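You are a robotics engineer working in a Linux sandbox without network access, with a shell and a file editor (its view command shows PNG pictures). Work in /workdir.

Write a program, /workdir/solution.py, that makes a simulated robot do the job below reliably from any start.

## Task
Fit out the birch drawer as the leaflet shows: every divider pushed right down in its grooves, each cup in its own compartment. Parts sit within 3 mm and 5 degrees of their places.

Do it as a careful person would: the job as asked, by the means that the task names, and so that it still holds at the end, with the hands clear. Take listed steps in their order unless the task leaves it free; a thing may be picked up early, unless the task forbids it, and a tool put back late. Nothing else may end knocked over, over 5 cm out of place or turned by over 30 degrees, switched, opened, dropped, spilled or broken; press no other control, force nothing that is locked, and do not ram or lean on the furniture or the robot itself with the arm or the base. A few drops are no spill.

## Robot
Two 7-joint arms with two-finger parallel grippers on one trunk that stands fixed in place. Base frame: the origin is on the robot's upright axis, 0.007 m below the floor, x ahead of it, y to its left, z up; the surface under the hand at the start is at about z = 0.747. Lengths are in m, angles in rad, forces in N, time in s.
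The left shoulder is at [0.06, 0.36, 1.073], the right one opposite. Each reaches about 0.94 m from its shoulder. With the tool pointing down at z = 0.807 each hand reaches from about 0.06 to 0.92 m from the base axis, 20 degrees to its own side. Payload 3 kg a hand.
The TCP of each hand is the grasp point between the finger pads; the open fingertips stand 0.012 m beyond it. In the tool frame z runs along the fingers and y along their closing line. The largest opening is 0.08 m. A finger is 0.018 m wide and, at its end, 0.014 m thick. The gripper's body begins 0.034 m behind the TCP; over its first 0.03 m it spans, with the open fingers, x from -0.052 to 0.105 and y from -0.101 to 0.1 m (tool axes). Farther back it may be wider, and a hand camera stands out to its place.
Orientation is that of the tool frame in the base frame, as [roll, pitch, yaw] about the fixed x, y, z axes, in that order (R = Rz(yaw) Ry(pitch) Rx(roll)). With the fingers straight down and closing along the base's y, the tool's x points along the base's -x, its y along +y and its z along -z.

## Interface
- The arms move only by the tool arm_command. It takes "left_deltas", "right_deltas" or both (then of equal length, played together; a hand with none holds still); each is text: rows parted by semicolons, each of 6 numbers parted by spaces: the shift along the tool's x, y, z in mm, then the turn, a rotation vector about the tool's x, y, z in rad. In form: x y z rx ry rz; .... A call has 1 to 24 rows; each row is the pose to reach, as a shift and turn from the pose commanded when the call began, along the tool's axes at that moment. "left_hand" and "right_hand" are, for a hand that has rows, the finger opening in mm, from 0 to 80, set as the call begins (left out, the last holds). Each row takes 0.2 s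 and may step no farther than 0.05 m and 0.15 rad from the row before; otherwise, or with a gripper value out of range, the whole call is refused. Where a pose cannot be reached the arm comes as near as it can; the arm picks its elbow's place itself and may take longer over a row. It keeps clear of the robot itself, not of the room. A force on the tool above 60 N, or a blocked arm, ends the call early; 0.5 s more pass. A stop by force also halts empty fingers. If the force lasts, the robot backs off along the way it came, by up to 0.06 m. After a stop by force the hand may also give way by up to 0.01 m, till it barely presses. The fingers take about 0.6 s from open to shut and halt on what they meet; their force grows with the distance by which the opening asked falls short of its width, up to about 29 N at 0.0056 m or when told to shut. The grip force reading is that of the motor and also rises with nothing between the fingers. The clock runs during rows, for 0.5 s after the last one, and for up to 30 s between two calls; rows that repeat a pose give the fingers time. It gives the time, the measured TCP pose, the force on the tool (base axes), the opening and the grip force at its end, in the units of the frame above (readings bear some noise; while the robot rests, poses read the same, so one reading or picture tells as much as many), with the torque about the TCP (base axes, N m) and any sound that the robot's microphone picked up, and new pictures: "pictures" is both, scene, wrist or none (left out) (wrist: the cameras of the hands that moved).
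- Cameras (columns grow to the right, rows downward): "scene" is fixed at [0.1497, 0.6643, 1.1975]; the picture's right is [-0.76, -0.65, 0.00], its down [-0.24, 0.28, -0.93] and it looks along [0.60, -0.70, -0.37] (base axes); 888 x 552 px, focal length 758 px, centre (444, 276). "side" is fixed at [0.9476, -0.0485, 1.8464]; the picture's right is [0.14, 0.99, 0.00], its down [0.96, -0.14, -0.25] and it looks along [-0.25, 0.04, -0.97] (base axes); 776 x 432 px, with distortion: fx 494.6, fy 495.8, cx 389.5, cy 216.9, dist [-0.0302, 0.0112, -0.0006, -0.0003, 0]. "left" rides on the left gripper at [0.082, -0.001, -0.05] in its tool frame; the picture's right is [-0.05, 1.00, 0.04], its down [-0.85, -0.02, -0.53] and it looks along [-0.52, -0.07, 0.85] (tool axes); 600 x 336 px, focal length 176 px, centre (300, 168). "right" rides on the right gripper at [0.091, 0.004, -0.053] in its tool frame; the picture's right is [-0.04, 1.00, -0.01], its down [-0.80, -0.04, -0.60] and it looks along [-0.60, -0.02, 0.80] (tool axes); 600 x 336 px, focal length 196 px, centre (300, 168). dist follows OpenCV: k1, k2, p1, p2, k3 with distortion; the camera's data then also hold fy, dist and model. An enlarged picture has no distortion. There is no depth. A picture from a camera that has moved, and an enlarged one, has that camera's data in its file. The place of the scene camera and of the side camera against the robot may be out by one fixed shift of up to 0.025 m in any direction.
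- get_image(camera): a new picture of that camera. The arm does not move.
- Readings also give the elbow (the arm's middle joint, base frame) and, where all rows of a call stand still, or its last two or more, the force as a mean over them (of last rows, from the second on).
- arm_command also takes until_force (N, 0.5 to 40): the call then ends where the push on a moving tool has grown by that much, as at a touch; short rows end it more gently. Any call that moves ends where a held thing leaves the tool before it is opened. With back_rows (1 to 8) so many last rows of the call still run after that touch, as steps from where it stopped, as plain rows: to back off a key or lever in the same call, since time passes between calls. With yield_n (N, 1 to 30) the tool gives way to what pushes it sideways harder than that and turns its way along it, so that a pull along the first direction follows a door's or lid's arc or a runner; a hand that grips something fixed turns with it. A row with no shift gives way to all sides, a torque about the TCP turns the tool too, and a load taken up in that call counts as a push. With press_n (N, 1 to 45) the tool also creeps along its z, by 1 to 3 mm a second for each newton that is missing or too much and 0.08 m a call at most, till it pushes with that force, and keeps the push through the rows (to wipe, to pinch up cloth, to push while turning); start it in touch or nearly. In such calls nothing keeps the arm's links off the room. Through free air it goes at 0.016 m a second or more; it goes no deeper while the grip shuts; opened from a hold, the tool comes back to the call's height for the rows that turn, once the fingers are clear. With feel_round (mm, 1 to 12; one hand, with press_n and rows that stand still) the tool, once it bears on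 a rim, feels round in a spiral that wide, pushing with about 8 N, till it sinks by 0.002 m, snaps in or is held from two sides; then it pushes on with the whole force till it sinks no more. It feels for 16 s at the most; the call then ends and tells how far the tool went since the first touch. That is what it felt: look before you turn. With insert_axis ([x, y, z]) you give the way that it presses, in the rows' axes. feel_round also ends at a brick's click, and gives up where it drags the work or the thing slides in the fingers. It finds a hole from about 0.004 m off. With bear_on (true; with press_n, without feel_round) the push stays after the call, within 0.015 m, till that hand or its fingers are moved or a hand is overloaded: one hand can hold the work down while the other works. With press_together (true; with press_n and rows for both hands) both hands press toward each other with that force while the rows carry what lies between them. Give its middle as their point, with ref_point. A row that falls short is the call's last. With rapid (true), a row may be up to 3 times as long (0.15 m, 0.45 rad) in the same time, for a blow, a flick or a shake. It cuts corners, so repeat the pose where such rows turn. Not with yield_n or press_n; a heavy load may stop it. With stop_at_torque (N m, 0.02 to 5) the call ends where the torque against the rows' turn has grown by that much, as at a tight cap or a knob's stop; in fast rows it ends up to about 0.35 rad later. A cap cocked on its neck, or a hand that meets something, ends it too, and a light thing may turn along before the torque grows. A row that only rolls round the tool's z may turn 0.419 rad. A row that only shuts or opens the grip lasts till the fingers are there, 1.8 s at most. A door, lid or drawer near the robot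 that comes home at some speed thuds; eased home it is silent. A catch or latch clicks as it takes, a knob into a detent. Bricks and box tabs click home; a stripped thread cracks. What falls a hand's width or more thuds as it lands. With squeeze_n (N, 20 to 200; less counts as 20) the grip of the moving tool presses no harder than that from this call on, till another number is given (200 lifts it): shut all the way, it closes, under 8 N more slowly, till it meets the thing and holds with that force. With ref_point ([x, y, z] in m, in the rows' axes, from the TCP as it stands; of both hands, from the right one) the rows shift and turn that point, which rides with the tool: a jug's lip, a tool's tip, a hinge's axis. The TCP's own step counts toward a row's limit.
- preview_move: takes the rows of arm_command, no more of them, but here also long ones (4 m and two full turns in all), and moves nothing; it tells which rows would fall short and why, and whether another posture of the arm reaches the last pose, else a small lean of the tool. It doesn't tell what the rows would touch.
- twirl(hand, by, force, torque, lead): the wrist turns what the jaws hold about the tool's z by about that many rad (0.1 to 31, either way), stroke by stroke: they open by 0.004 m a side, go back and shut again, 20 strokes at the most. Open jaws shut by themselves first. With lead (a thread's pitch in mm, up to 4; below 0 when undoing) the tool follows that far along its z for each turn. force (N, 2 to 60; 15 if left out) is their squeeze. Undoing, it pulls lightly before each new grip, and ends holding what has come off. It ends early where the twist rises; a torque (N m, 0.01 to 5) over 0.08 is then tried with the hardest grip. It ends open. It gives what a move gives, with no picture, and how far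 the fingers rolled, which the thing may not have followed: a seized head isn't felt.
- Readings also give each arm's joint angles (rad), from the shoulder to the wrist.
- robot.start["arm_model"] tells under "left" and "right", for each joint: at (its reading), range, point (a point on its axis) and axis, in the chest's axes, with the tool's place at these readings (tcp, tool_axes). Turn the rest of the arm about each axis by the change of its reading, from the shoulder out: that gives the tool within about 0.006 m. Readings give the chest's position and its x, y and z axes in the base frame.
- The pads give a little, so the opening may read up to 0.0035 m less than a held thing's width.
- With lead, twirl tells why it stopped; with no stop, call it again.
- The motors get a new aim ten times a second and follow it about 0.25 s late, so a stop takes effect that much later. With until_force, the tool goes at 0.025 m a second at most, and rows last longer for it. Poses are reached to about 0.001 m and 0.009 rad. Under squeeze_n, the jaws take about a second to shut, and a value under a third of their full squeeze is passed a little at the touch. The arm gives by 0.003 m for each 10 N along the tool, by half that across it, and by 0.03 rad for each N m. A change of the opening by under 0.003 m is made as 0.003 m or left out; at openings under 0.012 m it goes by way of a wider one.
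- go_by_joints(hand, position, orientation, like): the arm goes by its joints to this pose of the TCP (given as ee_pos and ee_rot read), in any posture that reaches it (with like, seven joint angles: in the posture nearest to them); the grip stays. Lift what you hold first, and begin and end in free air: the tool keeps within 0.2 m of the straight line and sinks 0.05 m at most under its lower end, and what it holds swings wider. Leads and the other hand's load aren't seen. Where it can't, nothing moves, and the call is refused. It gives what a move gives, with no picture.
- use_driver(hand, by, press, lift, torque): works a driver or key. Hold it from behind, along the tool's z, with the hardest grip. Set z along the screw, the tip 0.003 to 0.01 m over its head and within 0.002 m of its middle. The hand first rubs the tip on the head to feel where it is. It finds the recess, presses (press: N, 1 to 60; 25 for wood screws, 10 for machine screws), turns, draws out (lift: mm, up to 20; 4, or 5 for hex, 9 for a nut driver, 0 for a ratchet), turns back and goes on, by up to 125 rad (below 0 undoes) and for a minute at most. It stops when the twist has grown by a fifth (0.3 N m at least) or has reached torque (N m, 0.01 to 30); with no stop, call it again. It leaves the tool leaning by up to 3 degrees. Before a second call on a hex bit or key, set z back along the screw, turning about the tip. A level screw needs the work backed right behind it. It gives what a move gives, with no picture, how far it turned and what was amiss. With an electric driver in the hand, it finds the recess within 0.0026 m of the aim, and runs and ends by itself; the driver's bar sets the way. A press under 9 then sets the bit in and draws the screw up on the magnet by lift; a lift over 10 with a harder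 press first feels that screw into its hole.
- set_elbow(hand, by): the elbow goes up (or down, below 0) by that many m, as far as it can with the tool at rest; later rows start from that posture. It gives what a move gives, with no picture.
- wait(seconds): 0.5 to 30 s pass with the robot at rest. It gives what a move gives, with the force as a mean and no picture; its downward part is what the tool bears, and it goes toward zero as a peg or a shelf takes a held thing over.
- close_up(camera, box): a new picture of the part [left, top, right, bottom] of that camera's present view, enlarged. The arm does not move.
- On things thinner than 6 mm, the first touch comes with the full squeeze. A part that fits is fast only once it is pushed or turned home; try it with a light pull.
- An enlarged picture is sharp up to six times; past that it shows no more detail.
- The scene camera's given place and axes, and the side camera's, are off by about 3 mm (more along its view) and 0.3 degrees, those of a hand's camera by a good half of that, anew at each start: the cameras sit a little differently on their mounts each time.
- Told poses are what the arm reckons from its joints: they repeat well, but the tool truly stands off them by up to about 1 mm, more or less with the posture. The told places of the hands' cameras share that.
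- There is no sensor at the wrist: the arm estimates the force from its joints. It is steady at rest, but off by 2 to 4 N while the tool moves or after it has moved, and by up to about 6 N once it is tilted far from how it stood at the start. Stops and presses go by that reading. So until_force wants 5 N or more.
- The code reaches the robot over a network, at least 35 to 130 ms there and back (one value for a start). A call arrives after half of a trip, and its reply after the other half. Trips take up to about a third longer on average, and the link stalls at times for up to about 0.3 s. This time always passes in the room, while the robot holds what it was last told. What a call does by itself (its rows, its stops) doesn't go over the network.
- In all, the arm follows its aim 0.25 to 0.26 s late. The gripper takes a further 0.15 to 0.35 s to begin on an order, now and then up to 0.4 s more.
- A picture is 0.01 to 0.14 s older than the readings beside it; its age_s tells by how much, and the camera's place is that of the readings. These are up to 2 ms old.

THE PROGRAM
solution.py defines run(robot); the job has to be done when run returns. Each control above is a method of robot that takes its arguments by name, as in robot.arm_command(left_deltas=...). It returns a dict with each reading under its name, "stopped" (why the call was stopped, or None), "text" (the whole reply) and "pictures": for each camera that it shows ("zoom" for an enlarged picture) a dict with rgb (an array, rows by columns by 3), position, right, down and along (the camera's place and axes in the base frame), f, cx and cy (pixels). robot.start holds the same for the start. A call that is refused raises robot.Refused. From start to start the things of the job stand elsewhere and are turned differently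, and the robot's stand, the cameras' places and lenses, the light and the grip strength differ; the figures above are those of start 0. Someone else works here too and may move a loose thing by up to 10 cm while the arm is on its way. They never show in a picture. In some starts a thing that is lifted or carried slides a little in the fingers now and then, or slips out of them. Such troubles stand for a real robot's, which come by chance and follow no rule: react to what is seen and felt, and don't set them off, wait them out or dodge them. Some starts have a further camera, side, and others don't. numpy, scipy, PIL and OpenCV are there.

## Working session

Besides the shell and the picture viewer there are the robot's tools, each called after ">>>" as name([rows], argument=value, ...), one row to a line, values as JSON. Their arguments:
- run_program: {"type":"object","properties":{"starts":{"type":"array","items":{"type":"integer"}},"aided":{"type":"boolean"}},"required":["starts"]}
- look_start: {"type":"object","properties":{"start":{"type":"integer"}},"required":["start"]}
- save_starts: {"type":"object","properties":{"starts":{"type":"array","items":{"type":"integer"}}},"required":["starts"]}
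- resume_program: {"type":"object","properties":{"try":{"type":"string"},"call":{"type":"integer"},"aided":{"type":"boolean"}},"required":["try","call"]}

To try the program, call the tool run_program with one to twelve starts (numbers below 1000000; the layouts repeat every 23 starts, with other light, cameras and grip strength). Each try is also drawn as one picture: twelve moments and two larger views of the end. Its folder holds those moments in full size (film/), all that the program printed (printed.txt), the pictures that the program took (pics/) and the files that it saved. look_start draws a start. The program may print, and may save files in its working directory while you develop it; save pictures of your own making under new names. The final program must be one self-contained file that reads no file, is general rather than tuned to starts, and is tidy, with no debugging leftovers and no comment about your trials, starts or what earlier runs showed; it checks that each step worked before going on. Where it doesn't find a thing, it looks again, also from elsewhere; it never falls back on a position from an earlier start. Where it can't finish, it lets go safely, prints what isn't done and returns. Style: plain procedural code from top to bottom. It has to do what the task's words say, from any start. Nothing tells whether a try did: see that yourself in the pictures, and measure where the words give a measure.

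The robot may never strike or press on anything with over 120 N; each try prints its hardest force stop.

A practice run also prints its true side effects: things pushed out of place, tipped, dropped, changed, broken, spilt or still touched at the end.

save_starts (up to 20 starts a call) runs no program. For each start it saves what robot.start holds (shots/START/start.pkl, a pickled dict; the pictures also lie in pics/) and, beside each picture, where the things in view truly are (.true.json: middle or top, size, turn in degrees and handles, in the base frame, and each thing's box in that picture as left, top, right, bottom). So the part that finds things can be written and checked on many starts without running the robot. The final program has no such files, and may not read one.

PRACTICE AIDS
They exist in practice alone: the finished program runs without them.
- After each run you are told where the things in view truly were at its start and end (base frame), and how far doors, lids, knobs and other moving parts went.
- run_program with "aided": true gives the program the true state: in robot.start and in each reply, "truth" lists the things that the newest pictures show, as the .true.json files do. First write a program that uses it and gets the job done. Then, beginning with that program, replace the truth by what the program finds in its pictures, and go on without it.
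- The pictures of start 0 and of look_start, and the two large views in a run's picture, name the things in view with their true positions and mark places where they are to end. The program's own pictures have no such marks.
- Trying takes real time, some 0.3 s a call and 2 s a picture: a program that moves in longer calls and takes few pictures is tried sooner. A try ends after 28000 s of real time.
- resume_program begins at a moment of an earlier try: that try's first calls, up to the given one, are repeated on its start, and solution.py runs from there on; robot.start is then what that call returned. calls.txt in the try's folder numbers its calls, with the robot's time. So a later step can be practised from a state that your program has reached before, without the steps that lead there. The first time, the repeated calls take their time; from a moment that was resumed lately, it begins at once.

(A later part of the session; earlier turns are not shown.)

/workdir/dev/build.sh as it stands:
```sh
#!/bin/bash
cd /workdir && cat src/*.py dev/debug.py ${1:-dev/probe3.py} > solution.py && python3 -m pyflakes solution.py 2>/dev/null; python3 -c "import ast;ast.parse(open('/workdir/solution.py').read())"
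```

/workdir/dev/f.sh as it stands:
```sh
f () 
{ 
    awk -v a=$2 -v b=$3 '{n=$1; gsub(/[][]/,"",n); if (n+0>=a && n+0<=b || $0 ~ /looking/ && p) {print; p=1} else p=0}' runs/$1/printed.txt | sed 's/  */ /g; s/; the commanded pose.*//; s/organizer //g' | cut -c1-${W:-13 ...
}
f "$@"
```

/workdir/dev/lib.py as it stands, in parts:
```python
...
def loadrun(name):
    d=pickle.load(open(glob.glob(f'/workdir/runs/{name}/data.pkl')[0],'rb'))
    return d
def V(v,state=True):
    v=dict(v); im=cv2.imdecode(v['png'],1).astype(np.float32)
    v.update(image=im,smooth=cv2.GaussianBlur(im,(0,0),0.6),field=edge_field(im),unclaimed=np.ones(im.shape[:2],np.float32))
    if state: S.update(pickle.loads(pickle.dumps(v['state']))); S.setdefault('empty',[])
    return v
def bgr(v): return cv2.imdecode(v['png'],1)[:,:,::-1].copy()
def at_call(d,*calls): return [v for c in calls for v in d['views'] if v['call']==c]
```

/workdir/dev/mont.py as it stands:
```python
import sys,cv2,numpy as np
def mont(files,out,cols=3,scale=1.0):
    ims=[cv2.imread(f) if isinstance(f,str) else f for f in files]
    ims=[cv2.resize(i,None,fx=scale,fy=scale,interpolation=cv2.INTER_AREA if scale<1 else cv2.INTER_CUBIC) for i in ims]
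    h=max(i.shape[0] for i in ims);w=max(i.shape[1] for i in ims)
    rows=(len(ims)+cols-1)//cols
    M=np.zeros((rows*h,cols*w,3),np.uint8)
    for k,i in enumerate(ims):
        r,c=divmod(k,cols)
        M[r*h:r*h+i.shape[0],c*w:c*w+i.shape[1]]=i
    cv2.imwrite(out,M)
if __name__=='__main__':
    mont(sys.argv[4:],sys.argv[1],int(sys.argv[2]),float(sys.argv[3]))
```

View /workdir/dev/a2.png

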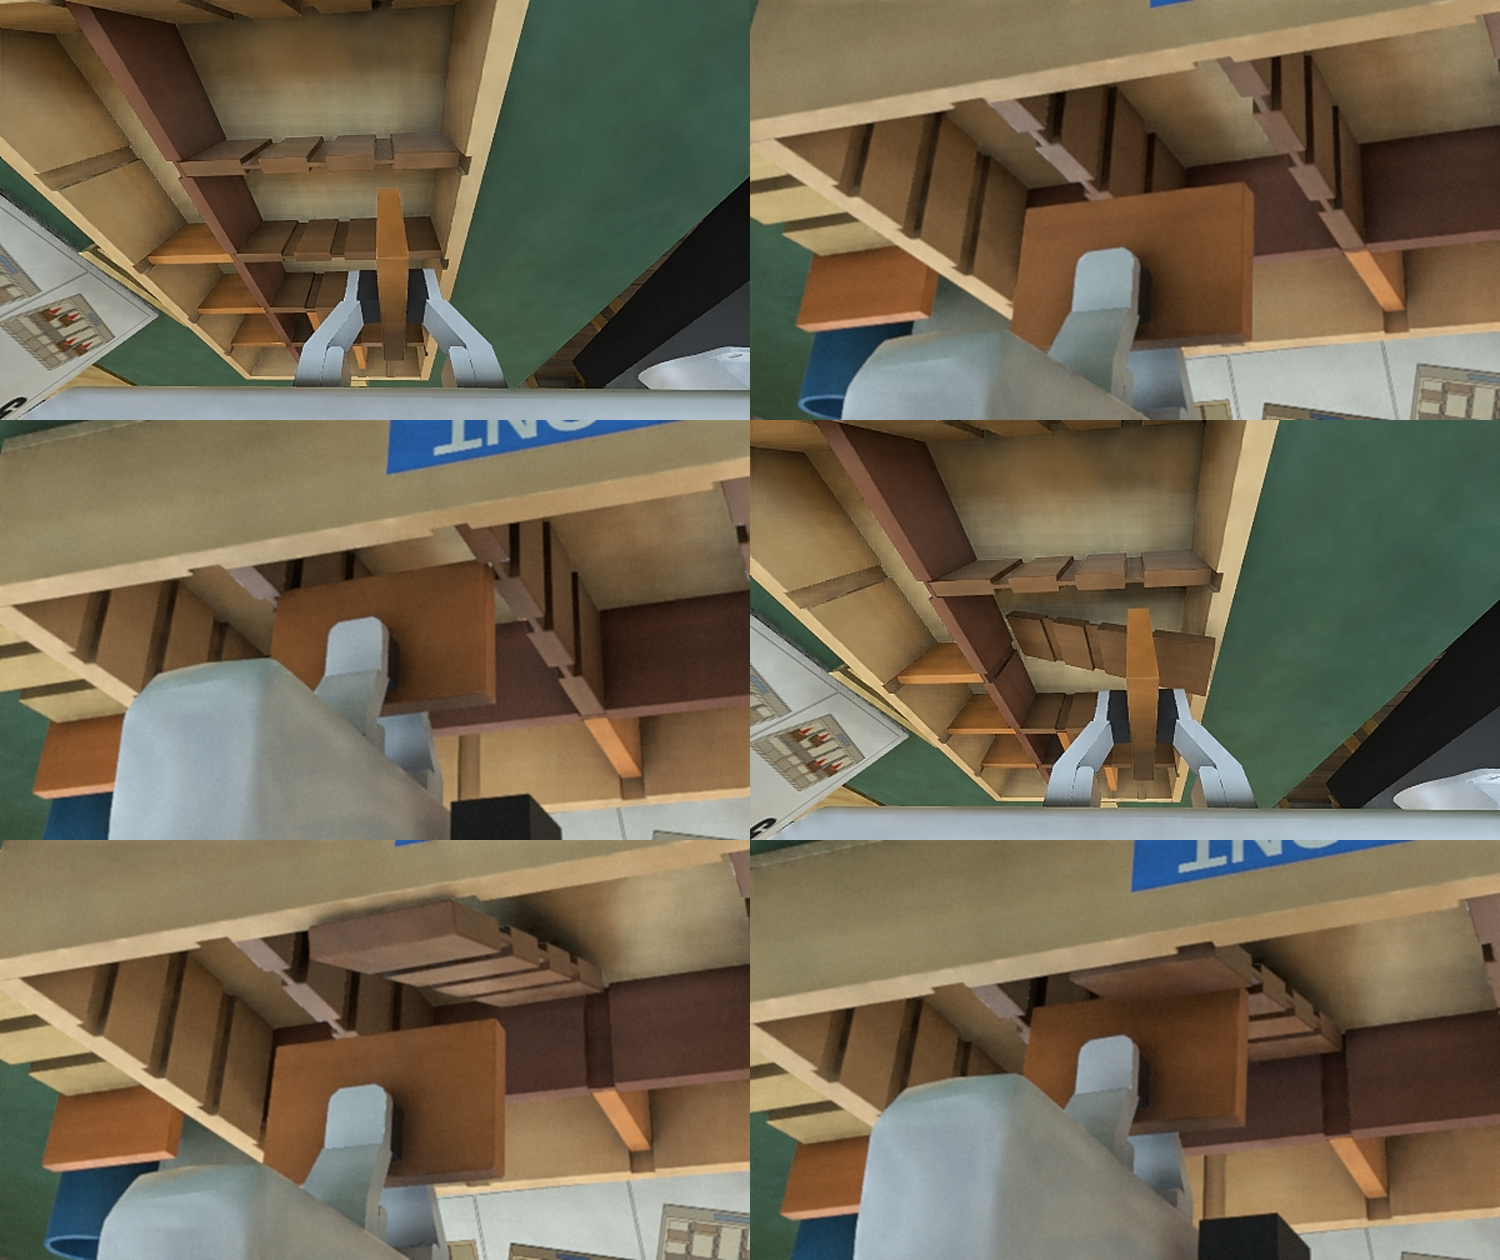

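```bash
cd /workdir && cat dev/probe3.py dev/debug.py dev/lib.py; bash dev/build.sh; df -h /workdir | tail -1
```

```text
def run(robot):
    set_up(Spy(robot))
    try:
        for h in HANDS:
            come_in(h); calibrate(h)
        wide = find_drawer()
        log('drawer', S['drawer']['T'][:3, 3] * 1000, np.degrees(yaw_of(S['drawer']['T'])), S['scale'] * 404)
        find_wall()
        survey(wide)
        for step in leaflet()[:NSTEPS]:
            do_step(*step)
        free_hands()
        log('DONE')
    except Stuck as e:
        log('STUCK', e)
    finally:
        r = S['robot'].get_image(camera='scene'); DBG['notes'].append(r.get('truth'))
        dump()
        print(' ' * 2500)
NSTEPS, SURVEYS = 15, 8
def survey(*a, _s=survey):
    DBG['n'] = DBG.get('n', 0) + 1
    if DBG['n'] > SURVEYS: raise Stuck('enough surveys')
    _s(*a)


# ---- development hooks
import pickle, time, traceback
np.set_printoptions(precision=2, suppress=True, linewidth=200)
DBG = {'views': [], 'calls': 0, 'truth': {}, 'notes': []}
class Spy:
    def __init__(self, robot): self.r = robot; self.start = robot.start
    def __getattr__(self, name):
        f = getattr(self.r, name)
        if name == 'Refused': return f
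        def call(**kw):
            r = f(**kw); DBG['calls'] += 1
            t = r.get('text', '')
            if name in ('arm_command', 'wait', 'go_by_joints'):
                extra = [l for l in t.split('\n') if l.strip() and not l.startswith(('time_s', 'left_', 'right_', 'chest', 'left joints', 'right joints', 'hardest', 'stops so far'))]
                if r.get('stopped') or len(' '.join(extra)) > DBG.get('plain', 0): log('REPLY', r.get('stopped'), ' | '.join(extra)[:300])
            if 'left_elbow' in r: DBG.setdefault('trace', []).append((DBG['calls'], name, kw, {k: v for k, v in r.items() if k not in ('pictures', 'truth')}, [f.name for f in traceback.extract_stack()[5:-1]]))
            if 'truth' in r: DBG['last_truth'] = r['truth']
            return r
        return call
def log(*a): print('[%d]' % DBG['calls'], *a, flush=True)
_snap = snap
def snap(hand, *a, **k):
    v = _snap(hand, *a, **k)
    DBG['views'].append(dict({key: v[key] for key in ('f', 'centre', 'eye', 'tool', 'blinds')}, png=cv2.imencode('.png', v['image'].astype(np.uint8))[1], hand=hand, call=DBG['calls'],
                             by=traceback.extract_stack()[-2].name, width=opening(hand), truth=DBG.get('last_truth'),
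                             state=dict(pickle.loads(pickle.dumps({key: S[key] for key in S if key not in ('robot', 'reading', 'typical', 'hues', 'first views')})), typical={}, hues=S['hues'])))
    return v
KIND = {'long drawer rail': 'rail', 'grooved divider': 'grooved', 'short divider': 'short'}
def things_from_truth(truth):
    out = []
    for t in truth:
        k = KIND.get(t['name'], 'cup' if 'organizer cup' in t['name'] else None)
        if k:
            z = S['table'] + (0 if k == 'cup' else FLOOR * S['scale'])
            out.append(dict(kind=k, name=t['name'].replace('organizer ', ''), T=upright(*t['centre'][:2], z, yaw_of(S['drawer']['T']) if k == 'cup' else np.radians(t['yaw']))))
    return out
def dump():
    pickle.dump(dict(views=DBG['views'], notes=DBG['notes'], trace=DBG.get('trace'), model=S['robot'].start.get('arm_model'), truth=S['robot'].start.get('truth'), state={key: S[key] for key in S if key not in ('robot', 'reading', 'first views')}), open('data.pkl', 'wb'))
def scene_zoom(P, k, name):
    c = S['robot'].start['pictures']['scene']
    u, v = project(dict(eye=eye_of(c), f=c['f'], centre=np.array([c['cx'], c['cy']])), np.array(P))
    H, W = c['rgb'].shape[:2]; w, h = W / k, H / k
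    l = min(max(u - w / 2, 0), W - w); t = min(max(v - h / 2, 0), H - h)
    cv2.imwrite(name + '.png', S['robot'].close_up(camera='scene', box=[l, t, l + w, t + h])['pictures']['zoom']['rgb'][:, :, ::-1])
def mm(A, B):
    a, b = gap(A, B); return np.r_[a, b] * 1000
def ends_at(goal, hand, thing, half, high, low):
    return (carry(inv(goal) @ tool(hand) @ thing['held'], [[half, 0, 0], [-half, 0, 0]]) - [[half, 0, high], [-half, 0, low]]).ravel() * 1000
def off(thing):
    c = [np.array(t['centre'][:2]) - thing['T'][:2, 3] for t in (DBG.get('last_truth') or []) + (S['robot'].start.get('truth') or []) if KIND.get(t['name'], t['name'][-3:]) == thing['kind']]
    return min(c, key=norm) * 1000 if c else None
def truth_now():
    r = S['robot'].get_image(camera='scene')
    old = S['robot'].start.get('truth') or []
    return [(t['name'], t['centre'], t['yaw'], t['tilt']) for t in r.get('truth') or [] if not any(norm(np.subtract(t['centre'], o['centre'])) < 0.002 for o in old)
            and not any(norm(np.subtract(t['centre'][:2], f['T'][:2, 3])) < 0.004 for f in fitted())]
def tell(p):
    return '%s cost %.1f span %.0f %s pitch %.2f roll %.2f' % (p['hand'], p['cost'], p['span'] * 1000, p['grip'][:3, 3] * 1000, np.arcsin(np.clip(p['hold'][1 if 0.03 < p['span'] < 0.05 else 2, 0], -1, 1)), norm(gap(p['grip'], p['hold'])[1]))
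import glob,pickle,sys,time
sys.path.insert(0,'/workdir/dev')
from mont import mont
for f in sorted(glob.glob('/workdir/src/*.py')): exec(compile(open(f).read(),f,'exec'))
np.set_printoptions(precision=4,suppress=True,linewidth=160)
def mkview(p):
    im=p['rgb'].astype(np.float32)
    return dict(image=im,smooth=cv2.GaussianBlur(im,(0,0),0.6),eye=eye_of(p),f=p['f'],centre=np.array([p['cx'],p['cy']]),tool=p['tool'],blinds=[(p['tool'],hand_boxes(p['width']))],hand=p['hand'],tag=p.get('tag'),width=p['width'])
def sets():
    for f in sorted(glob.glob('/workdir/runs/00[67]_start*/data.pkl')):
        d=pickle.load(open(f,'rb')); d['views']=[mkview(p) for p in d['pics']]; d['name']=f.split('/')[-2]; yield d
def draw(view,items,k=2,solids=()):
    im=cv2.resize(view['image'].astype(np.uint8),None,fx=k,fy=k,interpolation=cv2.INTER_CUBIC)[:,:,::-1].copy()
    for edges,boxes,T in items:
        p,_=visible_marks(view,edges,T,list(solids)+[(T2,b) for _,b,T2 in items])
        if len(p)==0: continue
        for u,v in (project(view,carry(T,p))+0.5)*k-0.5:
            cv2.circle(im,(int(round(u)),int(round(v))),1 if k>1.5 else 0,(255,0,255),-1)
    return im
def item(kind,T,s): return SHAPES[kind]['edges']*s,SHAPES[kind]['boxes']*s,T
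def top_outline(kind,s):
    e=SHAPES[kind]['edges']; return e[(e[:,:,2]>e[:,:,2].max()-1e-6).all(1)]*s
def log(*a): print(*a)
def mm(A,B):
    a,b=gap(A,B); return np.r_[a,b]*1000
def loadrun(name):
    d=pickle.load(open(glob.glob(f'/workdir/runs/{name}/data.pkl')[0],'rb'))
    return d
def V(v,state=True):
    v=dict(v); im=cv2.imdecode(v['png'],1).astype(np.float32)
    v.update(image=im,smooth=cv2.GaussianBlur(im,(0,0),0.6),field=edge_field(im),unclaimed=np.ones(im.shape[:2],np.float32))
    if state: S.update(pickle.loads(pickle.dumps(v['state']))); S.setdefault('empty',[])
    return v
def bgr(v): return cv2.imdecode(v['png'],1)[:,:,::-1].copy()
def at_call(d,*calls): return [v for c in calls for v in d['views'] if v['call']==c]
/dev/vda        252G   16G   67G  19% /
```

>>> run_program(starts=[309,308,311,301], aided=true)

```text
start 309: the program ran to its end; ended at 1252 s after 691 calls; force stops 0; side effects: none; picture: runs/064_start309/film.png
truly, at the start (base frame, m): birch drawer middle [0.646, -0.02, 0.763], turned -95.0 degrees; long drawer rail middle [0.874, 0.018, 0.761], turned 95.0 degrees; grooved divider middle [0.713, 0.383, 0.761], turned 179.0 degrees; grooved divider middle [0.712, 0.338, 0.761], turned 179.0 degrees; grooved divider middle [0.711, 0.292, 0.761], turned 179.0 degrees; grooved divider middle [0.71, 0.247, 0.761], turned 179.0 degrees; short divider middle [0.44, -0.302, 0.761], turned -94.0 degrees; short divider middle [0.482, -0.305, 0.761], turned -94.0 degrees; short divider middle [0.524, -0.3, 0.761], turned -93.0 degrees; short divider middle [0.566, -0.31, 0.761], turned -94.0 degrees; short divider middle [0.608, -0.319, 0.761], turned -92.0 degrees; short divider middle [0.651, -0.316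, 0.761], turned -94.0 degrees; short divider middle [0.693, -0.318, 0.761], turned -94.0 degrees; white organizer cup middle [0.785, -0.329, 0.764], turned -82.0 degrees; blue organizer cup middle [0.788, -0.404, 0.764], turned -5.0 degrees; red organizer cup middle [0.679, -0.471, 0.764], turned -61.0 degrees
truly, at the end (base frame, m): birch drawer middle [0.65, -0.02, 0.763], turned -96.0 degrees; long drawer rail middle [0.697, -0.024, 0.761], turned 84.0 degrees; grooved divider middle [0.6, -0.133, 0.761], turned 175.0 degrees; grooved divider middle [0.608, -0.055, 0.761], turned 174.0 degrees; grooved divider middle [0.616, 0.023, 0.761], turned 175.0 degrees; grooved divider middle [0.624, 0.101, 0.761], turned 175.0 degrees; short divider middle [0.748, 0.088, 0.761], turned 174.0 degrees; short divider middle [0.74, 0.01, 0.761], turned 174.0 degrees; short divider middle [0.732, -0.068, 0.761], turned 173.0 degrees; short divider middle [0.627, 0.14, 0.761], turned -95.0 degrees; short divider middle [0.66, 0.059, 0.761], turned -96.0 degrees; short divider middle [0.564, -0.089, 0.761], turned -96.0 degrees; short divider middle [0.595, -0.172, 0.761], turned -97.0 degrees; white organizer cup middle [0.752, 0.127, 0.77], turned -14.0 degrees; blue organizer cup middle [0.745, 0.048, 0.77], turned 96.0 degrees; red organizer cup middle [0.735, -0.028, 0.77], turned -21.0 degrees

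start 308: the program ran to its end; ended at 1872 s after 1018 calls; force stops 0; side effects: none; picture: runs/064_start308/film.png
truly, at the start (base frame, m): birch drawer middle [0.666, -0.055, 0.776], turned -90.0 degrees; long drawer rail middle [0.875, -0.046, 0.774], turned 85.0 degrees; grooved divider middle [0.67, 0.327, 0.774], turned 137.0 degrees; grooved divider middle [0.639, 0.294, 0.774], turned 137.0 degrees; grooved divider middle [0.609, 0.261, 0.774], turned 137.0 degrees; grooved divider middle [0.578, 0.228, 0.774], turned 137.0 degrees; short divider middle [0.561, -0.336, 0.774], turned -87.0 degrees; short divider middle [0.603, -0.334, 0.774], turned -87.0 degrees; short divider middle [0.645, -0.332, 0.774], turned -87.0 degrees; short divider middle [0.687, -0.33, 0.774], turned -87.0 degrees; short divider middle [0.73, -0.336, 0.774], turned -87.0 degrees; short divider middle [0.771, -0.325, 0.774], turned -87.0 degrees; short divider middle [0.813, -0.323, 0.774], turned -87.0 degrees; white organizer cup middle [0.763, -0.431, 0.777], turned -93.0 degrees; blue organizer cup middle [0.623, -0.46, 0.777], turned -61.0 degrees; red organizer cup middle [0.888, -0.427, 0.777], turned -54.0 degrees
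truly, at the end (base frame, m): birch drawer middle [0.663, -0.056, 0.776], turned -91.0 degrees; long drawer rail middle [0.71, -0.057, 0.774], turned 89.0 degrees; grooved divider middle [0.623, -0.172, 0.774], turned 179.0 degrees; grooved divider middle [0.625, -0.094, 0.774], turned 179.0 degrees; grooved divider middle [0.626, -0.016, 0.774], turned 179.0 degrees; grooved divider middle [0.627, 0.062, 0.774], turned 179.0 degrees; short divider middle [0.751, 0.06, 0.774], turned 180.0 degrees; short divider middle [0.75, -0.018, 0.774], turned 180.0 degrees; short divider middle [0.748, -0.096, 0.774], turned 180.0 degrees; short divider middle [0.627, 0.101, 0.774], turned -90.0 degrees; short divider middle [0.666, 0.022, 0.774], turned -91.0 degrees; short divider middle [0.584, -0.134, 0.774], turned -91.0 degrees; short divider middle [0.622, -0.211, 0.774], turned -92.0 degrees; white organizer cup middle [0.751, 0.099, 0.783], turned -4.0 degrees; blue organizer cup middle [0.75, 0.022, 0.783], turned -76.0 degrees; red organizer cup middle [0.749, -0.057, 0.783], turned -69.0 degrees

start 311: the program ran to its end; ended at 1003 s after 557 calls; force stops 0; side effects: none; picture: runs/064_start311/film.png
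truly, at the start (base frame, m): birch drawer middle [0.657, -0.179, 0.774], turned -105.0 degrees; long drawer rail middle [0.867, -0.23, 0.772], turned 68.0 degrees; grooved divider middle [0.793, 0.251, 0.772], turned 134.0 degrees; grooved divider middle [0.759, 0.218, 0.772], turned 134.0 degrees; grooved divider middle [0.724, 0.184, 0.772], turned 134.0 degrees; grooved divider middle [0.69, 0.151, 0.772], turned -45.0 degrees; short divider middle [0.502, -0.447, 0.772], turned -102.0 degrees; short divider middle [0.547, -0.45, 0.772], turned -102.0 degrees; short divider middle [0.59, -0.459, 0.772], turned -102.0 degrees; short divider middle [0.634, -0.468, 0.772], turned -102.0 degrees; short divider middle [0.679, -0.467, 0.772], turned -102.0 degrees; short divider middle [0.722, -0.486, 0.772], turned -102.0 degrees; short divider middle [0.766, -0.495, 0.772], turned -102.0 degrees; white organizer cup middle [0.507, -0.581, 0.775], turned -85.0 degrees; blue organizer cup middle [0.889, -0.564, 0.775], turned -128.0 degrees; red organizer cup middle [0.717, -0.598, 0.775], turned -66.0 degrees
truly, at the end (base frame, m): birch drawer middle [0.655, -0.178, 0.774], turned -105.0 degrees; long drawer rail middle [0.703, -0.19, 0.772], turned 75.0 degrees; grooved divider middle [0.584, -0.288, 0.772], turned 165.0 degrees; grooved divider middle [0.605, -0.207, 0.772], turned 165.0 degrees; grooved divider middle [0.626, -0.127, 0.773], turned 165.0 degrees; grooved divider middle [0.648, -0.047, 0.772], turned -15.0 degrees; short divider middle [0.775, -0.081, 0.772], turned 165.0 degrees; short divider middle [0.754, -0.161, 0.772], turned 165.0 degrees; short divider middle [0.733, -0.241, 0.772], turned 165.0 degrees; short divider middle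 [0.658, -0.007, 0.772], turned -104.0 degrees; short divider middle [0.678, -0.097, 0.772], turned -105.0 degrees; short divider middle [0.554, -0.236, 0.772], turned -105.0 degrees; short divider middle [0.573, -0.328, 0.772], turned -106.0 degrees; white organizer cup middle [0.786, -0.042, 0.781], turned 35.0 degrees; blue organizer cup middle [0.763, -0.122, 0.781], turned -49.0 degrees; red organizer cup middle [0.742, -0.201, 0.781], turned -33.0 degrees

start 301: the program ran to its end; ended at 1672 s after 912 calls; force stops 0; side effects: none; picture: runs/064_start301/film.png
truly, at the start (base frame, m): birch drawer middle [0.63, -0.035, 0.775], turned -91.0 degrees; long drawer rail middle [0.873, 0.005, 0.773], turned 88.0 degrees; grooved divider middle [0.705, 0.359, 0.773], turned 155.0 degrees; grooved divider middle [0.686, 0.318, 0.773], turned 155.0 degrees; grooved divider middle [0.668, 0.277, 0.773], turned -25.0 degrees; grooved divider middle [0.649, 0.236, 0.773], turned -25.0 degrees; short divider middle [0.551, -0.33, 0.773], turned -94.0 degrees; short divider middle [0.593, -0.333, 0.773], turned -94.0 degrees; short divider middle [0.634, -0.34, 0.773], turned -94.0 degrees; short divider middle [0.677, -0.338, 0.773], turned -94.0 degrees; short divider middle [0.719, -0.341, 0.773], turned -94.0 degrees; short divider middle [0.761, -0.337, 0.773], turned -94.0 degrees; short divider middle [0.803, -0.346, 0.773], turned -94.0 degrees; white organizer cup middle [0.648, -0.429, 0.775], turned -104.0 degrees; blue organizer cup middle [0.731, -0.498, 0.775], turned 107.0 degrees; red organizer cup middle [0.862, -0.449, 0.775], turned -101.0 degrees
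truly, at the end (base frame, m): birch drawer middle [0.628, -0.035, 0.775], turned -91.0 degrees; long drawer rail middle [0.676, -0.034, 0.773], turned 89.0 degrees; grooved divider middle [0.589, -0.151, 0.773], turned 180.0 degrees; grooved divider middle [0.59, -0.073, 0.773], turned 180.0 degrees; grooved divider middle [0.59, 0.005, 0.773], turned 0.0 degrees; grooved divider middle [0.592, 0.083, 0.773], turned 0.0 degrees; short divider middle [0.716, 0.082, 0.773], turned 179.0 degrees; short divider middle [0.715, 0.004, 0.773], turned 179.0 degrees; short divider middle [0.714, -0.074, 0.773], turned 179.0 degrees; short divider middle [0.591, 0.122, 0.773], turned -90.0 degrees; short divider middle [0.631, 0.045, 0.773], turned -91.0 degrees; short divider middle [0.549, -0.113, 0.773], turned 89.0 degrees; short divider middle [0.588, -0.19, 0.772], turned -92.0 degrees; white organizer cup middle [0.715, 0.12, 0.781], turned -43.0 degrees; blue organizer cup middle [0.715, 0.042, 0.781], turned 166.0 degrees; red organizer cup middle [0.714, -0.035, 0.781], turned -147.0 degrees
```

```bash
cd /workdir; for s in 309 308 311 301; do echo == $s; grep -E "MISSED|looking again|SETBACK|STUCK|DONE|out of reach" runs/064_start$s/printed.txt | cut -c1-260; done; echo; grep -c "MISSED" runs/0[4-6]*/printed.txt | grep -v ":0"; grep -h " D2 " runs/0[4-6]*/printed.txt | wc -l
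```

```text
== 309
[431] MISSED THE GROOVE
white cup: the fingers missed the part; looking again.
[575] SETBACK [('birch drawer', [0.65, -0.02, 0.763], -96.0, 0), ('white organizer cup', [0.438, 0.065, 0.764], -38.0, 0)]
[690] DONE
== 308
[458] MISSED THE GROOVE
[494] MISSED THE GROOVE
[502] MISSED THE GROOVE
[510] MISSED THE GROOVE
cross divider: the divider did not enter its grooves; looking again.
[511] SETBACK [('birch drawer', [0.664, -0.056, 0.776], -90.0, 0), ('short divider', [0.586, -0.134, 0.817], -90.0, 2), ('short divider', [0.81, -0.323, 0.774], -87.0, 0)]
cross divider: the hand met something; looking again.
[601] SETBACK [('birch drawer', [0.663, -0.056, 0.776], -90.0, 0), ('short divider', [0.361, 0.009, 0.782], 20.0, 90), ('short divider', [0.81, -0.323, 0.774], -87.0, 0)]
cross divider: the hand met something; looking again.
[687] SETBACK [('birch drawer', [0.663, -0.056, 0.776], -90.0, 0), ('short divider', [0.36, 0.025, 0.782], 122.0, 90), ('short divider', [0.81, -0.323, 0.774], -87.0, 0)]
cross divider: the part is not where it was; looking again.
[762] SETBACK [('birch drawer', [0.663, -0.056, 0.776], -90.0, 0), ('short divider', [0.36, 0.025, 0.782], -180.0, 90), ('short divider', [0.81, -0.323, 0.774], -87.0, 0)]
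[861] MISSED THE GROOVE
[869] MISSED THE GROOVE
[1017] DONE
== 311
blue cup: the cup met something; looking again.
[484] SETBACK [('birch drawer', [0.655, -0.178, 0.774], -105.0, 0), ('blue organizer cup', [0.769, -0.124, 0.834], -86.0, 14)]
[556] DONE
== 301
cross divider: the arm could not go on; looking again.
[356] SETBACK [('birch drawer', [0.628, -0.035, 0.775], -91.0, 0), ('short divider', [0.622, -0.201, 0.755], 0.0, 90), ('short divider', [0.801, -0.346, 0.773], -95.0, 0)]
cross divider: the arm could not go on; looking again.
[520] SETBACK [('birch drawer', [0.628, -0.035, 0.775], -91.0, 0), ('short divider', [0.413, -0.153, 0.749], -74.0, 90), ('short divider', [0.801, -0.346, 0.773], -95.0, 0)]
cross divider: the arm could not go on; looking again.
[619] SETBACK [('birch drawer', [0.628, -0.035, 0.775], -91.0, 0), ('short divider', [0.346, 0.199, 0.749], -104.0, 90), ('short divider', [0.801, -0.346, 0.773], -95.0, 0)]
cross divider: the arm could not go on; looking again.
[696] SETBACK [('birch drawer', [0.628, -0.035, 0.775], -91.0, 0), ('short divider', [0.431, 0.108, 0.75], -119.0, 92), ('short divider', [0.801, -0.346, 0.773], -95.0, 0)]
[911] DONE

runs/042_start140/printed.txt:5
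runs/044_start163/printed.txt:1
runs/047_start184/printed.txt:1
runs/047_start191/printed.txt:4
runs/047_start194/printed.txt:1
runs/049_start217/printed.txt:2
runs/050_start230/printed.txt:1
runs/055_start253/printed.txt:1
runs/061_start290/printed.txt:1
runs/064_start308/printed.txt:6
runs/064_start309/printed.txt:1
642
```

```bash
cd /workdir && bash dev/f.sh 064_start309 420 442 | cut -c1-200; echo; bash dev/f.sh 064_start308 445 511 | cut -c1-200; bash dev/f.sh 064_start308 850 880 | cut -c1-200
```

```text
[420] relocate short [ 0.94 -0.79 -0. 0. -0. -12.6 ] 0.88
[422] shut 0.0102 34.5
[426] drawer [-0.39 0.15 -0.16 0.59 0.87 -0.51] 0.96
[427] register [ 1.09 -1.08 -0.4 0.73 0.44 -0.32]
[427] part [-0.93 -0.08 0.45 0.2 -4.46 2.31] 0.69
[427] seat [-0.41 -1.22 -0. 0. -0. -0.86] span 0.3
[428] A [-1.33 0.87 0.83 -1.09 0.71 6.71]
[429] B [ 0.27 -0.12 -2.73 0.56 -0.36 3.74]
[430] D [ 1.01 -0.56 -3.03 1.01 -0.72 -2.82]
[431] register [ 2.7 -1.19 -1.19 -1. -2.07 -3.86]
[431] part [-0.47 -0. 0.7 -0. 8.74 0. ] 0.93
[431] D2 [ 0.55 -0.56 -2.65 0.55 -0.72 -1.8 ]
[431] MISSED THE GROOVE
[434] drawer [-0.14 -0.01 0.03 0.44 -0.27 0.67] 0.97
[435] register [ 1.19 -1.08 -0.46 0.82 0.61 -0.18]
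[435] part [ 0.22 -0.03 0.27 -0. 1.73 -0.68] 0.68
[435] seat [ 0.77 -1.23 -0. -0. -0. -1.8 ] span 0.2
[436] A [-1.42 -0.1 2.21 -1.18 -0.23 8.08]
[437] B [-0.29 -0.31 -2.69 0. -0.52 3.84]
[438] D [ 0.65 -0.11 -2.7 0.65 -0.09 -2.58]
[439] register [ 1.18 -0.92 -0.49 0.4 0.55 -0.35]
[439] part [ 0.11 -0. 0.02 -0. 5.94 0. ] 0.78
[439] D2 [ 0.76 -0.11 -2.9 0.76 -0.09 -2.34]
[440] REPLY stopped in row 4 (right hand): the force on the tool changed by as much as was asked
[440] depth 41.3

[447] relocate short [-0.38 3.19 -0. 0. 0. 8.69] 0.97
[449] shut 0.0099 40.8
[453] drawer [ 0.19 -0.04 -0.17 -0.04 0.35 -0.1 ] 0.92
[454] register [-0.22 -2.29 -0.33 0.03 -4.92 -4.35]
[454] part [-0.47 0.18 0.5 1.65 5.81 4.58] 0.66
[454] seat [-0.15 -1.02 -0. 0. 0. 9.69] span 0.3
[455] A [-2.02 -0.68 1.94 -1.77 -0.72 7.99]
[456] B [-0.68 -0.43 -2.12 -0.42 -0.47 4.07]
[457] D [ 0.4 0.11 -2.28 0.4 -0.02 -2.07]
[458] register [-1.42 -0.07 0.56 2.14 -1.59 0.86]
[458] part [-1.5 -0. 0.18 -0. 0.45 0. ] 0.67
[458] D2 [-1.11 0.11 -2.11 -1.11 -0.02 -1.87]
[458] MISSED THE GROOVE
[461] drawer [-0.97 -0.15 -0.03 -0.54 0.13 2.29] 0.94
[462] register [ 3.91 -4.41 -1.12 -0.4 1.34 -10.76]
[462] part [ 1.16 -0. -1.36 2.95 0.52 -1.66] 0.76
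[462] seat [ 1.18 -0.92 -0. -0. -0. 0.91] span 0.8
[463] A [-1.54 0.33 1.39 -1.27 0.45 7.61]
[464] B [ 0.58 -0.2 -3.6 0.84 -0.22 2.62]
[465] D [ 1.16 0.34 -4.69 1.16 0.37 -4.67]
[466] register [ 0.18 -2.61 -0.07 2.22 0.65 -12.04]
[466] part [-0.16 -0. 0.41 -0. 11.32 0. ] 0.69
[466] D2 [ 1. 0.34 -4.69 1.01 0.36 -3.85]
[467] REPLY stopped in row 11 (right hand): the force on the tool changed by as much as was asked
[467] depth 5.1
[471] pushed 3 [-1.64 -1.62 0.63 10.02 -4.48 -0.63] [-9.7, -7.4, 35.4]
[475] register [ 0.94 -2.97 -0.47 -0.53 -5.48 -7.11]
[475] part [-0.94 -0. 0.81 -0. 11.93 0. ] 0.99
[475] proud [-0.07 0.48]
[478] pushed 0 [-0.13 -0.59 -0.47 3.6 3. -1.61] [-6.2, -2.5, 9.4]
[479] felt 0 0.6
[481] cross divider direct right cost 0.5 span 10 [ 0. 0. 35.08] pitch -0.00 roll 0.00
[483] relocate short [-0.47 2.08 -0. 0. -0. 9.22] 0.97
[485] shut 0.0099 40.7
[489] drawer [ 0.4 0.42 -0.95 0.15 -1.31 -0.93] 0.94
[490] register [ 0.43 -2.48 0.4 1.66 -2.57 -3.75]
[490] part [ 0.49 0.08 -0.28 2.17 2.96 0.99] 0.71
[490] seat [ 0.34 -1.01 -0. -0. -0. -0.83] span 0.0
[491] A [-1.27 0.3 1.93 -1.02 0. 8.03]
[492] B [-0.9 -0.26 -1.9 -0.64 0.09 4.27]
[493] D [ 0.14 -0.24 -2.29 0.14 -0.41 -2.1 ]
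[494] register [-1.64 -0.79 1.21 0.06 -0.12 -4.76]
[494] part [-1.71 -0. -0.18 -0. 16.94 0. ] 0.63
[494] D2 [-1.58 -0.25 -3.08 -1.57 -0.42 -1.66]
[494] MISSED THE GROOVE
[497] drawer [-1.82 0.22 0.27 -0.26 -0.33 -4.94] 0.94
[498] register [ 0.42 -2.42 0.21 1.56 -2.13 -3.44]
[498] part [ 1.66 0.1 0.17 1.18 -14.15 -1.23] 0.69
[498] seat [ 0.61 -1.18 -0. 0. 0. -0.38] span 0.2
[499] A [-1.76 -0.21 2.17 -1.51 -0.31 8.17]
[500] B [-1.32 -0.23 -2.39 -1.06 0.1 3.75]
[501] D [-0.32 -0.37 -2.41 -0.32 -0.41 -2.19]
[502] register [ 0.04 -1.94 0.26 0.14 -1.58 -4.63]
[502] part [-1.07 -0. -0.07 -0. 10.84 0. ] 0.71
[502] D2 [-1.39 -0.37 -2.88 -1.38 -0.41 -1.87]
[502] MISSED THE GROOVE
[505] drawer [-0.91 0.4 -0.02 0.17 -0.04 -4.16] 0.96
[506] register [ 0.3 -2.56 0.48 1.4 -2.65 -3.55]
[506] part [ 0.97 -0.01 0.08 -0.18 -7.53 1.04] 0.71
[506] seat [ 0.62 -1.2 -0. 0. -0. -2.25] span 0.2
[507] A [-3. 0.15 2.25 -2.77 0.12 8.13]
[508] B [-0.53 -0.43 -3.67 -0.27 0.05 2.5 ]
[509] D [ 1.49 -0.56 -2.38 1.5 -0.97 -1.76]
[510] register [ 0.27 -0.65 0.52 -0.21 -2.23 -7.55]
[510] part [-3.63 -0. 0.16 -0. 33.79 0. ] 0.71
[510] D2 [-2.17 -0.59 -3.42 -2.1 -0.99 -0.33]
[510] MISSED THE GROOVE
cross divider: the divider did not enter its grooves; looking again.
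[511] SETBACK [('birch drawer', [0.664, -0.056, 0.776], -90.0, 0), ('short divider', [0.586, -0.134, 0.817], -90.0, 2), ('short di
[850] shut 0.0099 41.2
[856] drawer [ 0.16 -1.78 -0.62 -2.41 1.57 -2.1 ] 0.95
[857] register [-0.04 0.71 -0.68 1.06 -1.95 -0.78]
[857] part [-0.18 0.04 0.13 1.44 0.84 -2.09] 0.76
[857] seat [-0.53 -1.32 -0. -0. 0. -6.15] span 0.3
[858] A [-0.48 -0.32 2.41 -0.22 -0.28 8.5 ]
[859] B [-1.29 0.03 -1.52 -1. 0.15 5.01]
[860] D [ 0.15 -0.16 -2.32 0.15 -0.57 -1.92]
[861] register [-0.08 1.19 -0.77 -0.34 -1.7 1.06]
[861] part [-0.74 0. 0.22 0. 1.51 0. ] 0.84
[861] D2 [-0.59 -0.17 -2.15 -0.59 -0.57 -1.64]
[861] MISSED THE GROOVE
[864] drawer [-1.07 0.89 -0.38 -1.99 0.76 -3.18] 0.92
[865] register [-1.54 1.41 -0.82 1.27 -4.42 2.5 ]
[865] part [ 0.78 -0.1 -0.47 0.99 4.35 3.52] 0.93
[865] seat [-0.3 -1.53 -0. 0. 0. -7.05] span 0.2
[866] A [-1.33 -0.1 2.01 -1.06 -0.24 8.31]
[867] B [-0.45 0.1 -1.81 -0.17 0.18 4.56]
[868] D [ 0.05 -0.11 -2.16 0.05 -0.41 -2. ]
[869] register [-1.27 1.88 -0.58 1.52 -2.68 3.57]
[869] part [-1.04 0. 0.06 0. 0.1 0. ] 0.82
[869] D2 [-0.98 -0.11 -2.11 -0.98 -0.41 -1.93]
[869] MISSED THE GROOVE
[872] drawer [-0.62 0.96 -0.27 -0.49 -0.43 -4.39] 0.93
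[873] register [-1.15 1.22 -0.36 1.49 -4.71 2.15]
[873] part [ 1.02 0.17 -0.2 1.89 -0.13 -2.22] 0.84
[873] seat [-0.26 -1.52 -0. -0. 0. -7.68] span 0.3
[874] A [-2.11 -0.13 2.28 -1.87 -0.62 8.11]
[875] B [ 1.48 0.08 -3.82 1.71 -0.05 2.08]
[876] D [ 1.15 -0.13 -4.79 1.15 -0.27 -5.03]
[877] register [-1.24 1.56 -0.43 2.08 -2.14 4.95]
[877] part [-0.33 0. -0.39 0. 8.82 0. ] 0.85
[877] D2 [ 0.82 -0.13 -5.51 0.82 -0.27 -5.1 ]
[878] depth 4.3
```

```bash
cd /workdir && bash dev/f.sh 064_start311 470 486 | cut -c1-300; echo; bash dev/f.sh 064_start309 555 576 | cut -c1-200; echo; grep -B3 "could not go on" runs/064_start301/printed.txt | cut -c1-250
```

```text
[470] relocate cup [-0.76 -0.14 0.01 -0. -0. -0. ] 0.81
[472] drawer [-0.1 0.29 0.28 -0.22 -1.89 -0.54] 0.95
[472] relocate cup [-0.59 -0. 0.01 -0. -0.01 0. ] 0.98
[472] cup off [ 0.26 -0.75]
[472] blue cup direct right cost 1.7 span 4 [-14.6 -25.29 63.94] pitch -0.30 roll 0.00
[476] relocate cup [-0.26 0.04 0. 0. -0. -0. ] 0.50
[478] shut 0.0052 19.0
[482] drawer [-0.81 -0.5 -0.6 2.08 -1.13 1.86] 0.95
[482] part [-10.35 5.95 -3.22 78.2 232.32 4.45] 0.65
[483] REPLY stopped in row 10 (right hand): the force on the tool changed by as much as was asked
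blue cup: the cup met something; looking again.
[484] SETBACK [('birch drawer', [0.655, -0.178, 0.774], -105.0, 0), ('blue cup', [0.769, -0.124, 0.834], -86.0, 14)]

[556] relocate cup [-0.09 0.11 0. -0. -0. -0. ] 0.65
[558] shut 0.0043 20.5
[563] down [-0.86 0.58 -0.65 5.59 3.01 3.8 ]
[566] relocate cup [ 1.54 1.17 0. -0. -0. 0. ] 0.79
[567] white cup direct left cost 0.0 span 4 [-27.69 0. 60.63] pitch -0.00 roll 0.00
[571] relocate cup [ 0.25 0.39 0. -0. -0. 0. ] 0.71
[573] shut 0.0 19.4
white cup: the fingers missed the part; looking again.
[575] SETBACK [('birch drawer', [0.65, -0.02, 0.763], -96.0, 0), ('white cup', [0.438, 0.065, 0.764], -38.0, 0)]

[351]    relocate short [-0.45  0.75 -0.   -0.   -0.   -1.69] 0.88
[353]    shut 0.01 62.4
[355] REPLY stopped in row 9 (right hand): the held thing left the tool; the commanded pose is now the measured one stopped in row 9 (right hand): the held thing left the tool; the commanded pose is now the measured one
cross divider: the arm could not go on; looking again.
--
[516]    shut 0.0439 62.5
[517]    pass [0.52 0.   0.95] [-0.87  0.5   0.  ] [0.36 0.62 0.7 ] [0.03 0.   0.04] pitch -0.20
[519] REPLY stopped in row 10 (right hand): the held thing left the tool; the commanded pose is now the measured one stopped in row 10 (right hand): the held thing left the tool; the commanded pose is now the measured one
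cross divider: the arm could not go on; looking again.
--
[606]    shut 0.0439 62.4
[607]    pass [0.52 0.   0.95] [-0.87  0.5   0.  ] [0.36 0.62 0.7 ] [0.03 0.   0.04] pitch -0.20
[618] REPLY stopped in row 6 (left hand): the held thing left the tool; the commanded pose is now the measured one heard: thud | stopped in row 6 (left hand): the held thing left the tool; the commanded pose is now the measured one
cross divider: the arm could not go on; looking again.
--
[692]    shut 0.0439 62.3
[693]    pass [0.52 0.   0.95] [0.87 0.5  0.  ] [ 0.36 -0.62  0.7 ] [-0.03  0.    0.04] pitch -0.20
[695] REPLY stopped in row 10 (left hand): the held thing left the tool; the commanded pose is now the measured one stopped in row 10 (left hand): the held thing left the tool; the commanded pose is now the measured one
cross divider: the arm could not go on; looking again.
```

```bash
cd /workdir && cat > dev/c7.py <<'E'
exec(open('/workdir/dev/lib.py').read())
d=loadrun('064_start308')
for c,name,kw,r,st in d['trace']:
    if c in (455,456,457,463,464,465,491,492,493,499,500,501,507,508,509,858,859,860,874,875,876):
        print(c,r['right_force'],r['right_torque'],r['right_ee_pos'],r['right_ee_rot'],r['right_grip_width'])
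ims=[]
for v in at_call(d,489,490,494,510,872,877):
    w=V(v); ims.append(bgr(v))
mont(ims,'/workdir/dev/a3.png',2,1.3)
E
python3 dev/c7.py; grep -n "def shape" -B42 -A40 src/20_vision.py
```

```text
455 [-0.8, -1.7, -0.7] [0.18, -0.16, 0.03] [0.6694, 0.0213, 0.8358] [-3.14, -0.08, -1.56] 0.0099
456 [-0.8, -3.5, 2.1] [0.07, 0.0, 0.06] [0.6694, 0.0227, 0.8318] [3.135, -0.082, -1.56] 0.0099
457 [-1.2, -2.7, 5.7] [-0.11, -0.08, -0.1] [0.6688, 0.0208, 0.8288] [3.138, 0.0, -1.559] 0.0099
463 [-1.6, -2.2, -0.6] [0.07, -0.23, -0.04] [0.6671, 0.0235, 0.8364] [3.142, -0.082, -1.567] 0.0099
464 [-0.9, -3.2, -1.9] [0.11, -0.2, 0.04] [0.6678, 0.0256, 0.8314] [3.138, -0.082, -1.565] 0.0099
465 [-2.6, -1.3, -0.9] [-0.11, -0.29, -0.05] [0.6673, 0.023, 0.8274] [3.136, 0.003, -1.566] 0.0099
491 [-0.8, -2.1, -1.7] [0.1, -0.06, -0.03] [0.5886, -0.1347, 0.8364] [3.141, -0.084, -1.562] 0.0099
492 [0.4, -4.9, 3.1] [-0.01, -0.03, -0.06] [0.5887, -0.1343, 0.8326] [-3.138, -0.085, -1.571] 0.0099
493 [-0.5, -2.4, 5.8] [-0.35, 0.06, -0.06] [0.589, -0.1363, 0.8293] [-3.14, -0.003, -1.564] 0.0099
499 [-0.9, -2.5, -2.6] [0.29, -0.15, -0.1] [0.5868, -0.1344, 0.8369] [-3.135, -0.08, -1.568] 0.0099
500 [-0.1, -5.1, 3.2] [0.06, -0.02, -0.12] [0.5869, -0.1339, 0.8324] [3.14, -0.082, -1.574] 0.0099
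501 [-1.2, -4.6, 6.1] [-0.03, -0.06, 0.01] [0.5871, -0.1359, 0.8295] [-3.14, -0.001, -1.569] 0.0099
507 [-1.5, -0.2, -2.1] [-0.1, -0.18, -0.05] [0.5852, -0.135, 0.8369] [-3.135, -0.075, -1.576] 0.0099
508 [-1.6, -5.5, -2.0] [-0.04, -0.1, 0.0] [0.5859, -0.1324, 0.8311] [3.138, -0.079, -1.583] 0.0099
509 [-0.7, 0.3, 5.0] [-0.42, -0.12, 0.05] [0.5862, -0.1332, 0.8297] [-3.138, -0.003, -1.571] 0.0099
858 [1.4, -1.7, -0.7] [0.16, 0.11, -0.18] [0.7549, -0.2697, 0.9562] [3.135, 0.401, -0.704] 0.0799
859 [1.0, -1.7, -0.5] [0.14, 0.13, -0.14] [0.7547, -0.27, 0.9563] [3.135, 0.401, -0.704] 0.0799
860 [0.8, -1.4, -0.8] [0.17, 0.12, -0.15] [0.7546, -0.27, 0.9562] [3.135, 0.401, -0.704] 0.0799
874 [-0.4, -2.1, 0.1] [0.28, -0.02, -0.15] [0.7534, -0.2698, 0.956] [3.14, 0.401, -0.695] 0.0799
875 [-0.8, -2.0, 0.0] [0.26, -0.03, -0.09] [0.7533, -0.2702, 0.9562] [3.14, 0.401, -0.695] 0.0799
876 [-0.7, -2.1, -0.3] [0.28, -0.07, -0.09] [0.7533, -0.2703, 0.9561] [3.14, 0.401, -0.695] 0.0799
31-def make_shapes():
32-    """Edges and solid boxes of each kind of thing, about the middle of its underside."""
33-    columns, rows = COLUMN * np.array([-1.5, -0.5, 0.5, 1.5]), ROW * np.array([-1, 0, 1])
34-    shapes = {}
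35-    for kind, grooves in (('rail', columns), ('grooved', rows), ('short', np.zeros(0))):
36-        x, y = LENGTH[kind] / 2, THICK / 2
37-        corners = grooved_line([-x, -y], [x, -y], grooves) + [[x, -y]] + grooved_line([x, y], [-x, y], grooves) + [[-x, y]]
38-        starts, ends = np.r_[-x, grooves + GROOVE_WIDTH / 2], np.r_[grooves - GROOVE_WIDTH / 2, x]
39-        boxes = [[[a, -y, 0], [b, y, HEIGHT]] for a, b in zip(starts, ends)]
40-        boxes.append([[-x, GROOVE_DEPTH - y, 0], [x, y - GROOVE_DEPTH, HEIGHT]])
41-        shapes[kind] = {'edges': prism(corners, 0, HEIGHT), 'boxes': np.array(boxes)}
42-
43-    a, b, top = DRAWER_DEPTH / 2, DRAWER_WIDTH / 2, DRAWER_HEIGHT
44-    x, y = a - WALL, b - WALL
45-    sides = np.r_[GROOVED_X + rows, RAIL_X]
46-    inner = (grooved_line([-x, -y], [-x, y], columns) + grooved_line([-x, y], [x, y], sides)
47-             + grooved_line([x, y], [x, -y], columns) + grooved_line([x, -y], [-x, -y], -sides))
48-    boxes = [[[-a, -b, 0], [a, b, FLOOR]]]
49-    for side in (-1, 1):
50-        boxes.append([[side * (x + GROOVE_DEPTH), -b, 0], [side * a, b, top]])
51-        boxes.append([[-a, side * (y + GROOVE_DEPTH), 0], [a, side * b, top]])
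52-        for u, v in zip(np.r_[-b, columns + GROOVE_WIDTH / 2], np.r_[columns - GROOVE_WIDTH / 2, b]):
53-            boxes.append([[side * x, u, 0], [side * a, v, top]])
54-        for u, v in zip(np.r_[-a, sides + GROOVE_WIDTH / 2], np.r_[sides - GROOVE_WIDTH / 2, a]):
55-            boxes.append([[u, side * y, 0], [v, side * b, top]])
56-    outer = prism(rectangle(a, b), 0, top)
57-    shapes['drawer'] = {'edges': np.concatenate([outer, prism(inner, FLOOR, top)]), 'boxes': np.sort(boxes, 1)}
58-
59-    angles = np.linspace(0, 2 * np.pi, 48, endpoint=False)
60-    circle = np.c_[np.cos(angles), np.sin(angles)]
61-    rings = ((CUP_RADIUS, CUP_HEIGHT), (CUP_RADIUS - CUP_WALL, CUP_HEIGHT), (CUP_RADIUS - 0.0006, 0.0006))
62-    shapes['cup'] = {'edges': np.concatenate([ring(circle * radius, z) for radius, z in rings]),
63-                     'boxes': np.array([[[-u, -v, 0], [u, v, CUP_HEIGHT]] for u, v in circle[2:11:2] * CUP_RADIUS])}
64-
65-    y, z = LEAFLET_WIDTH / 2, LEAFLET_HEIGHT
66-    shapes['leaflet'] = {'edges': np.roll(ring([[-y, 0], [y, 0], [y, z], [-y, z]], 0), 1, 2), 'boxes': np.array([[[0, -y, 0], [0.1, y, z]]])}
67-    return shapes
68-
69-
70-SHAPES = make_shapes()
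71-
72-
73:def shape(kind, scale=None):
74-    scale = 1 if kind == 'leaflet' else scale or S['scale']
75-    return SHAPES[kind]['edges'] * scale, SHAPES[kind]['boxes'] * scale
76-
77-
78-def skin(kind, count=300):
79-    """Points all over a thing's hull, and the normals there."""
80-    hull = ConvexHull(shape(kind)[0][:, 0])
81-    triangles = hull.points[hull.simplices]
82-    areas = np.cumsum(norm(np.cross(*np.diff(triangles, axis=1).swapaxes(0, 1)), axis=1))
83-    pick = np.searchsorted(areas, (np.arange(count) + 0.5) / count * areas[-1])
84-    shares = np.diff(np.sort(np.outer(np.arange(count), [0.7549, 0.5698]) % 1), prepend=0, append=1)
85-    return (shares[..., None] * triangles[pick]).sum(1), hull.equations[pick, :3]
86-
87-
88-def along_edges(edges, counts):
89-    """So many evenly spread points on each edge, and the edge's direction at each."""
90-    index = np.repeat(np.arange(len(edges)), counts)
91-    share = (np.arange(len(index)) - np.repeat(np.cumsum(counts) - counts, counts) + 0.5) / counts[index]
92-    run = (edges[:, 1] - edges[:, 0])[index]
93-    return edges[index, 0] + run * share[:, None], run / norm(run, axis=1, keepdims=True)
94-
95-
96-def finger_boxes(width):
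97-    parts = ((0, 0.0145, -0.007, 0.0105), (0.005, 0.021, -0.017, -0.008), (0.011, 0.027, -0.035, -0.017))
98-    return np.sort([[[-0.0095, side * (width / 2 + inner), back], [0.0095, side * (width / 2 + outer), front]]
99-                    for side in (-1, 1) for inner, outer, back, front in parts], 1)
100-
101-
102-def hand_boxes(width):
103-    """Boxes round all that the hand hides from its camera, in the tool's axes."""
104-    body = [[[-0.022, -0.102, -0.11], [0.022, 0.102, -0.034]], [[-0.052, -0.018, -0.08], [-0.022, 0.018, -0.034]]]
105-    return np.concatenate([body, finger_boxes(width) + [[-0.001], [0.001]]])
106-
107-
108-# ---------------------------------------------------------------- pictures
109-
110-def eye_of(picture):
111-    axes = Rotation.from_matrix(np.c_[picture['right'], picture['down'], picture['along']]).as_matrix()
112-    return pose(picture['position'], axes)
113-
```

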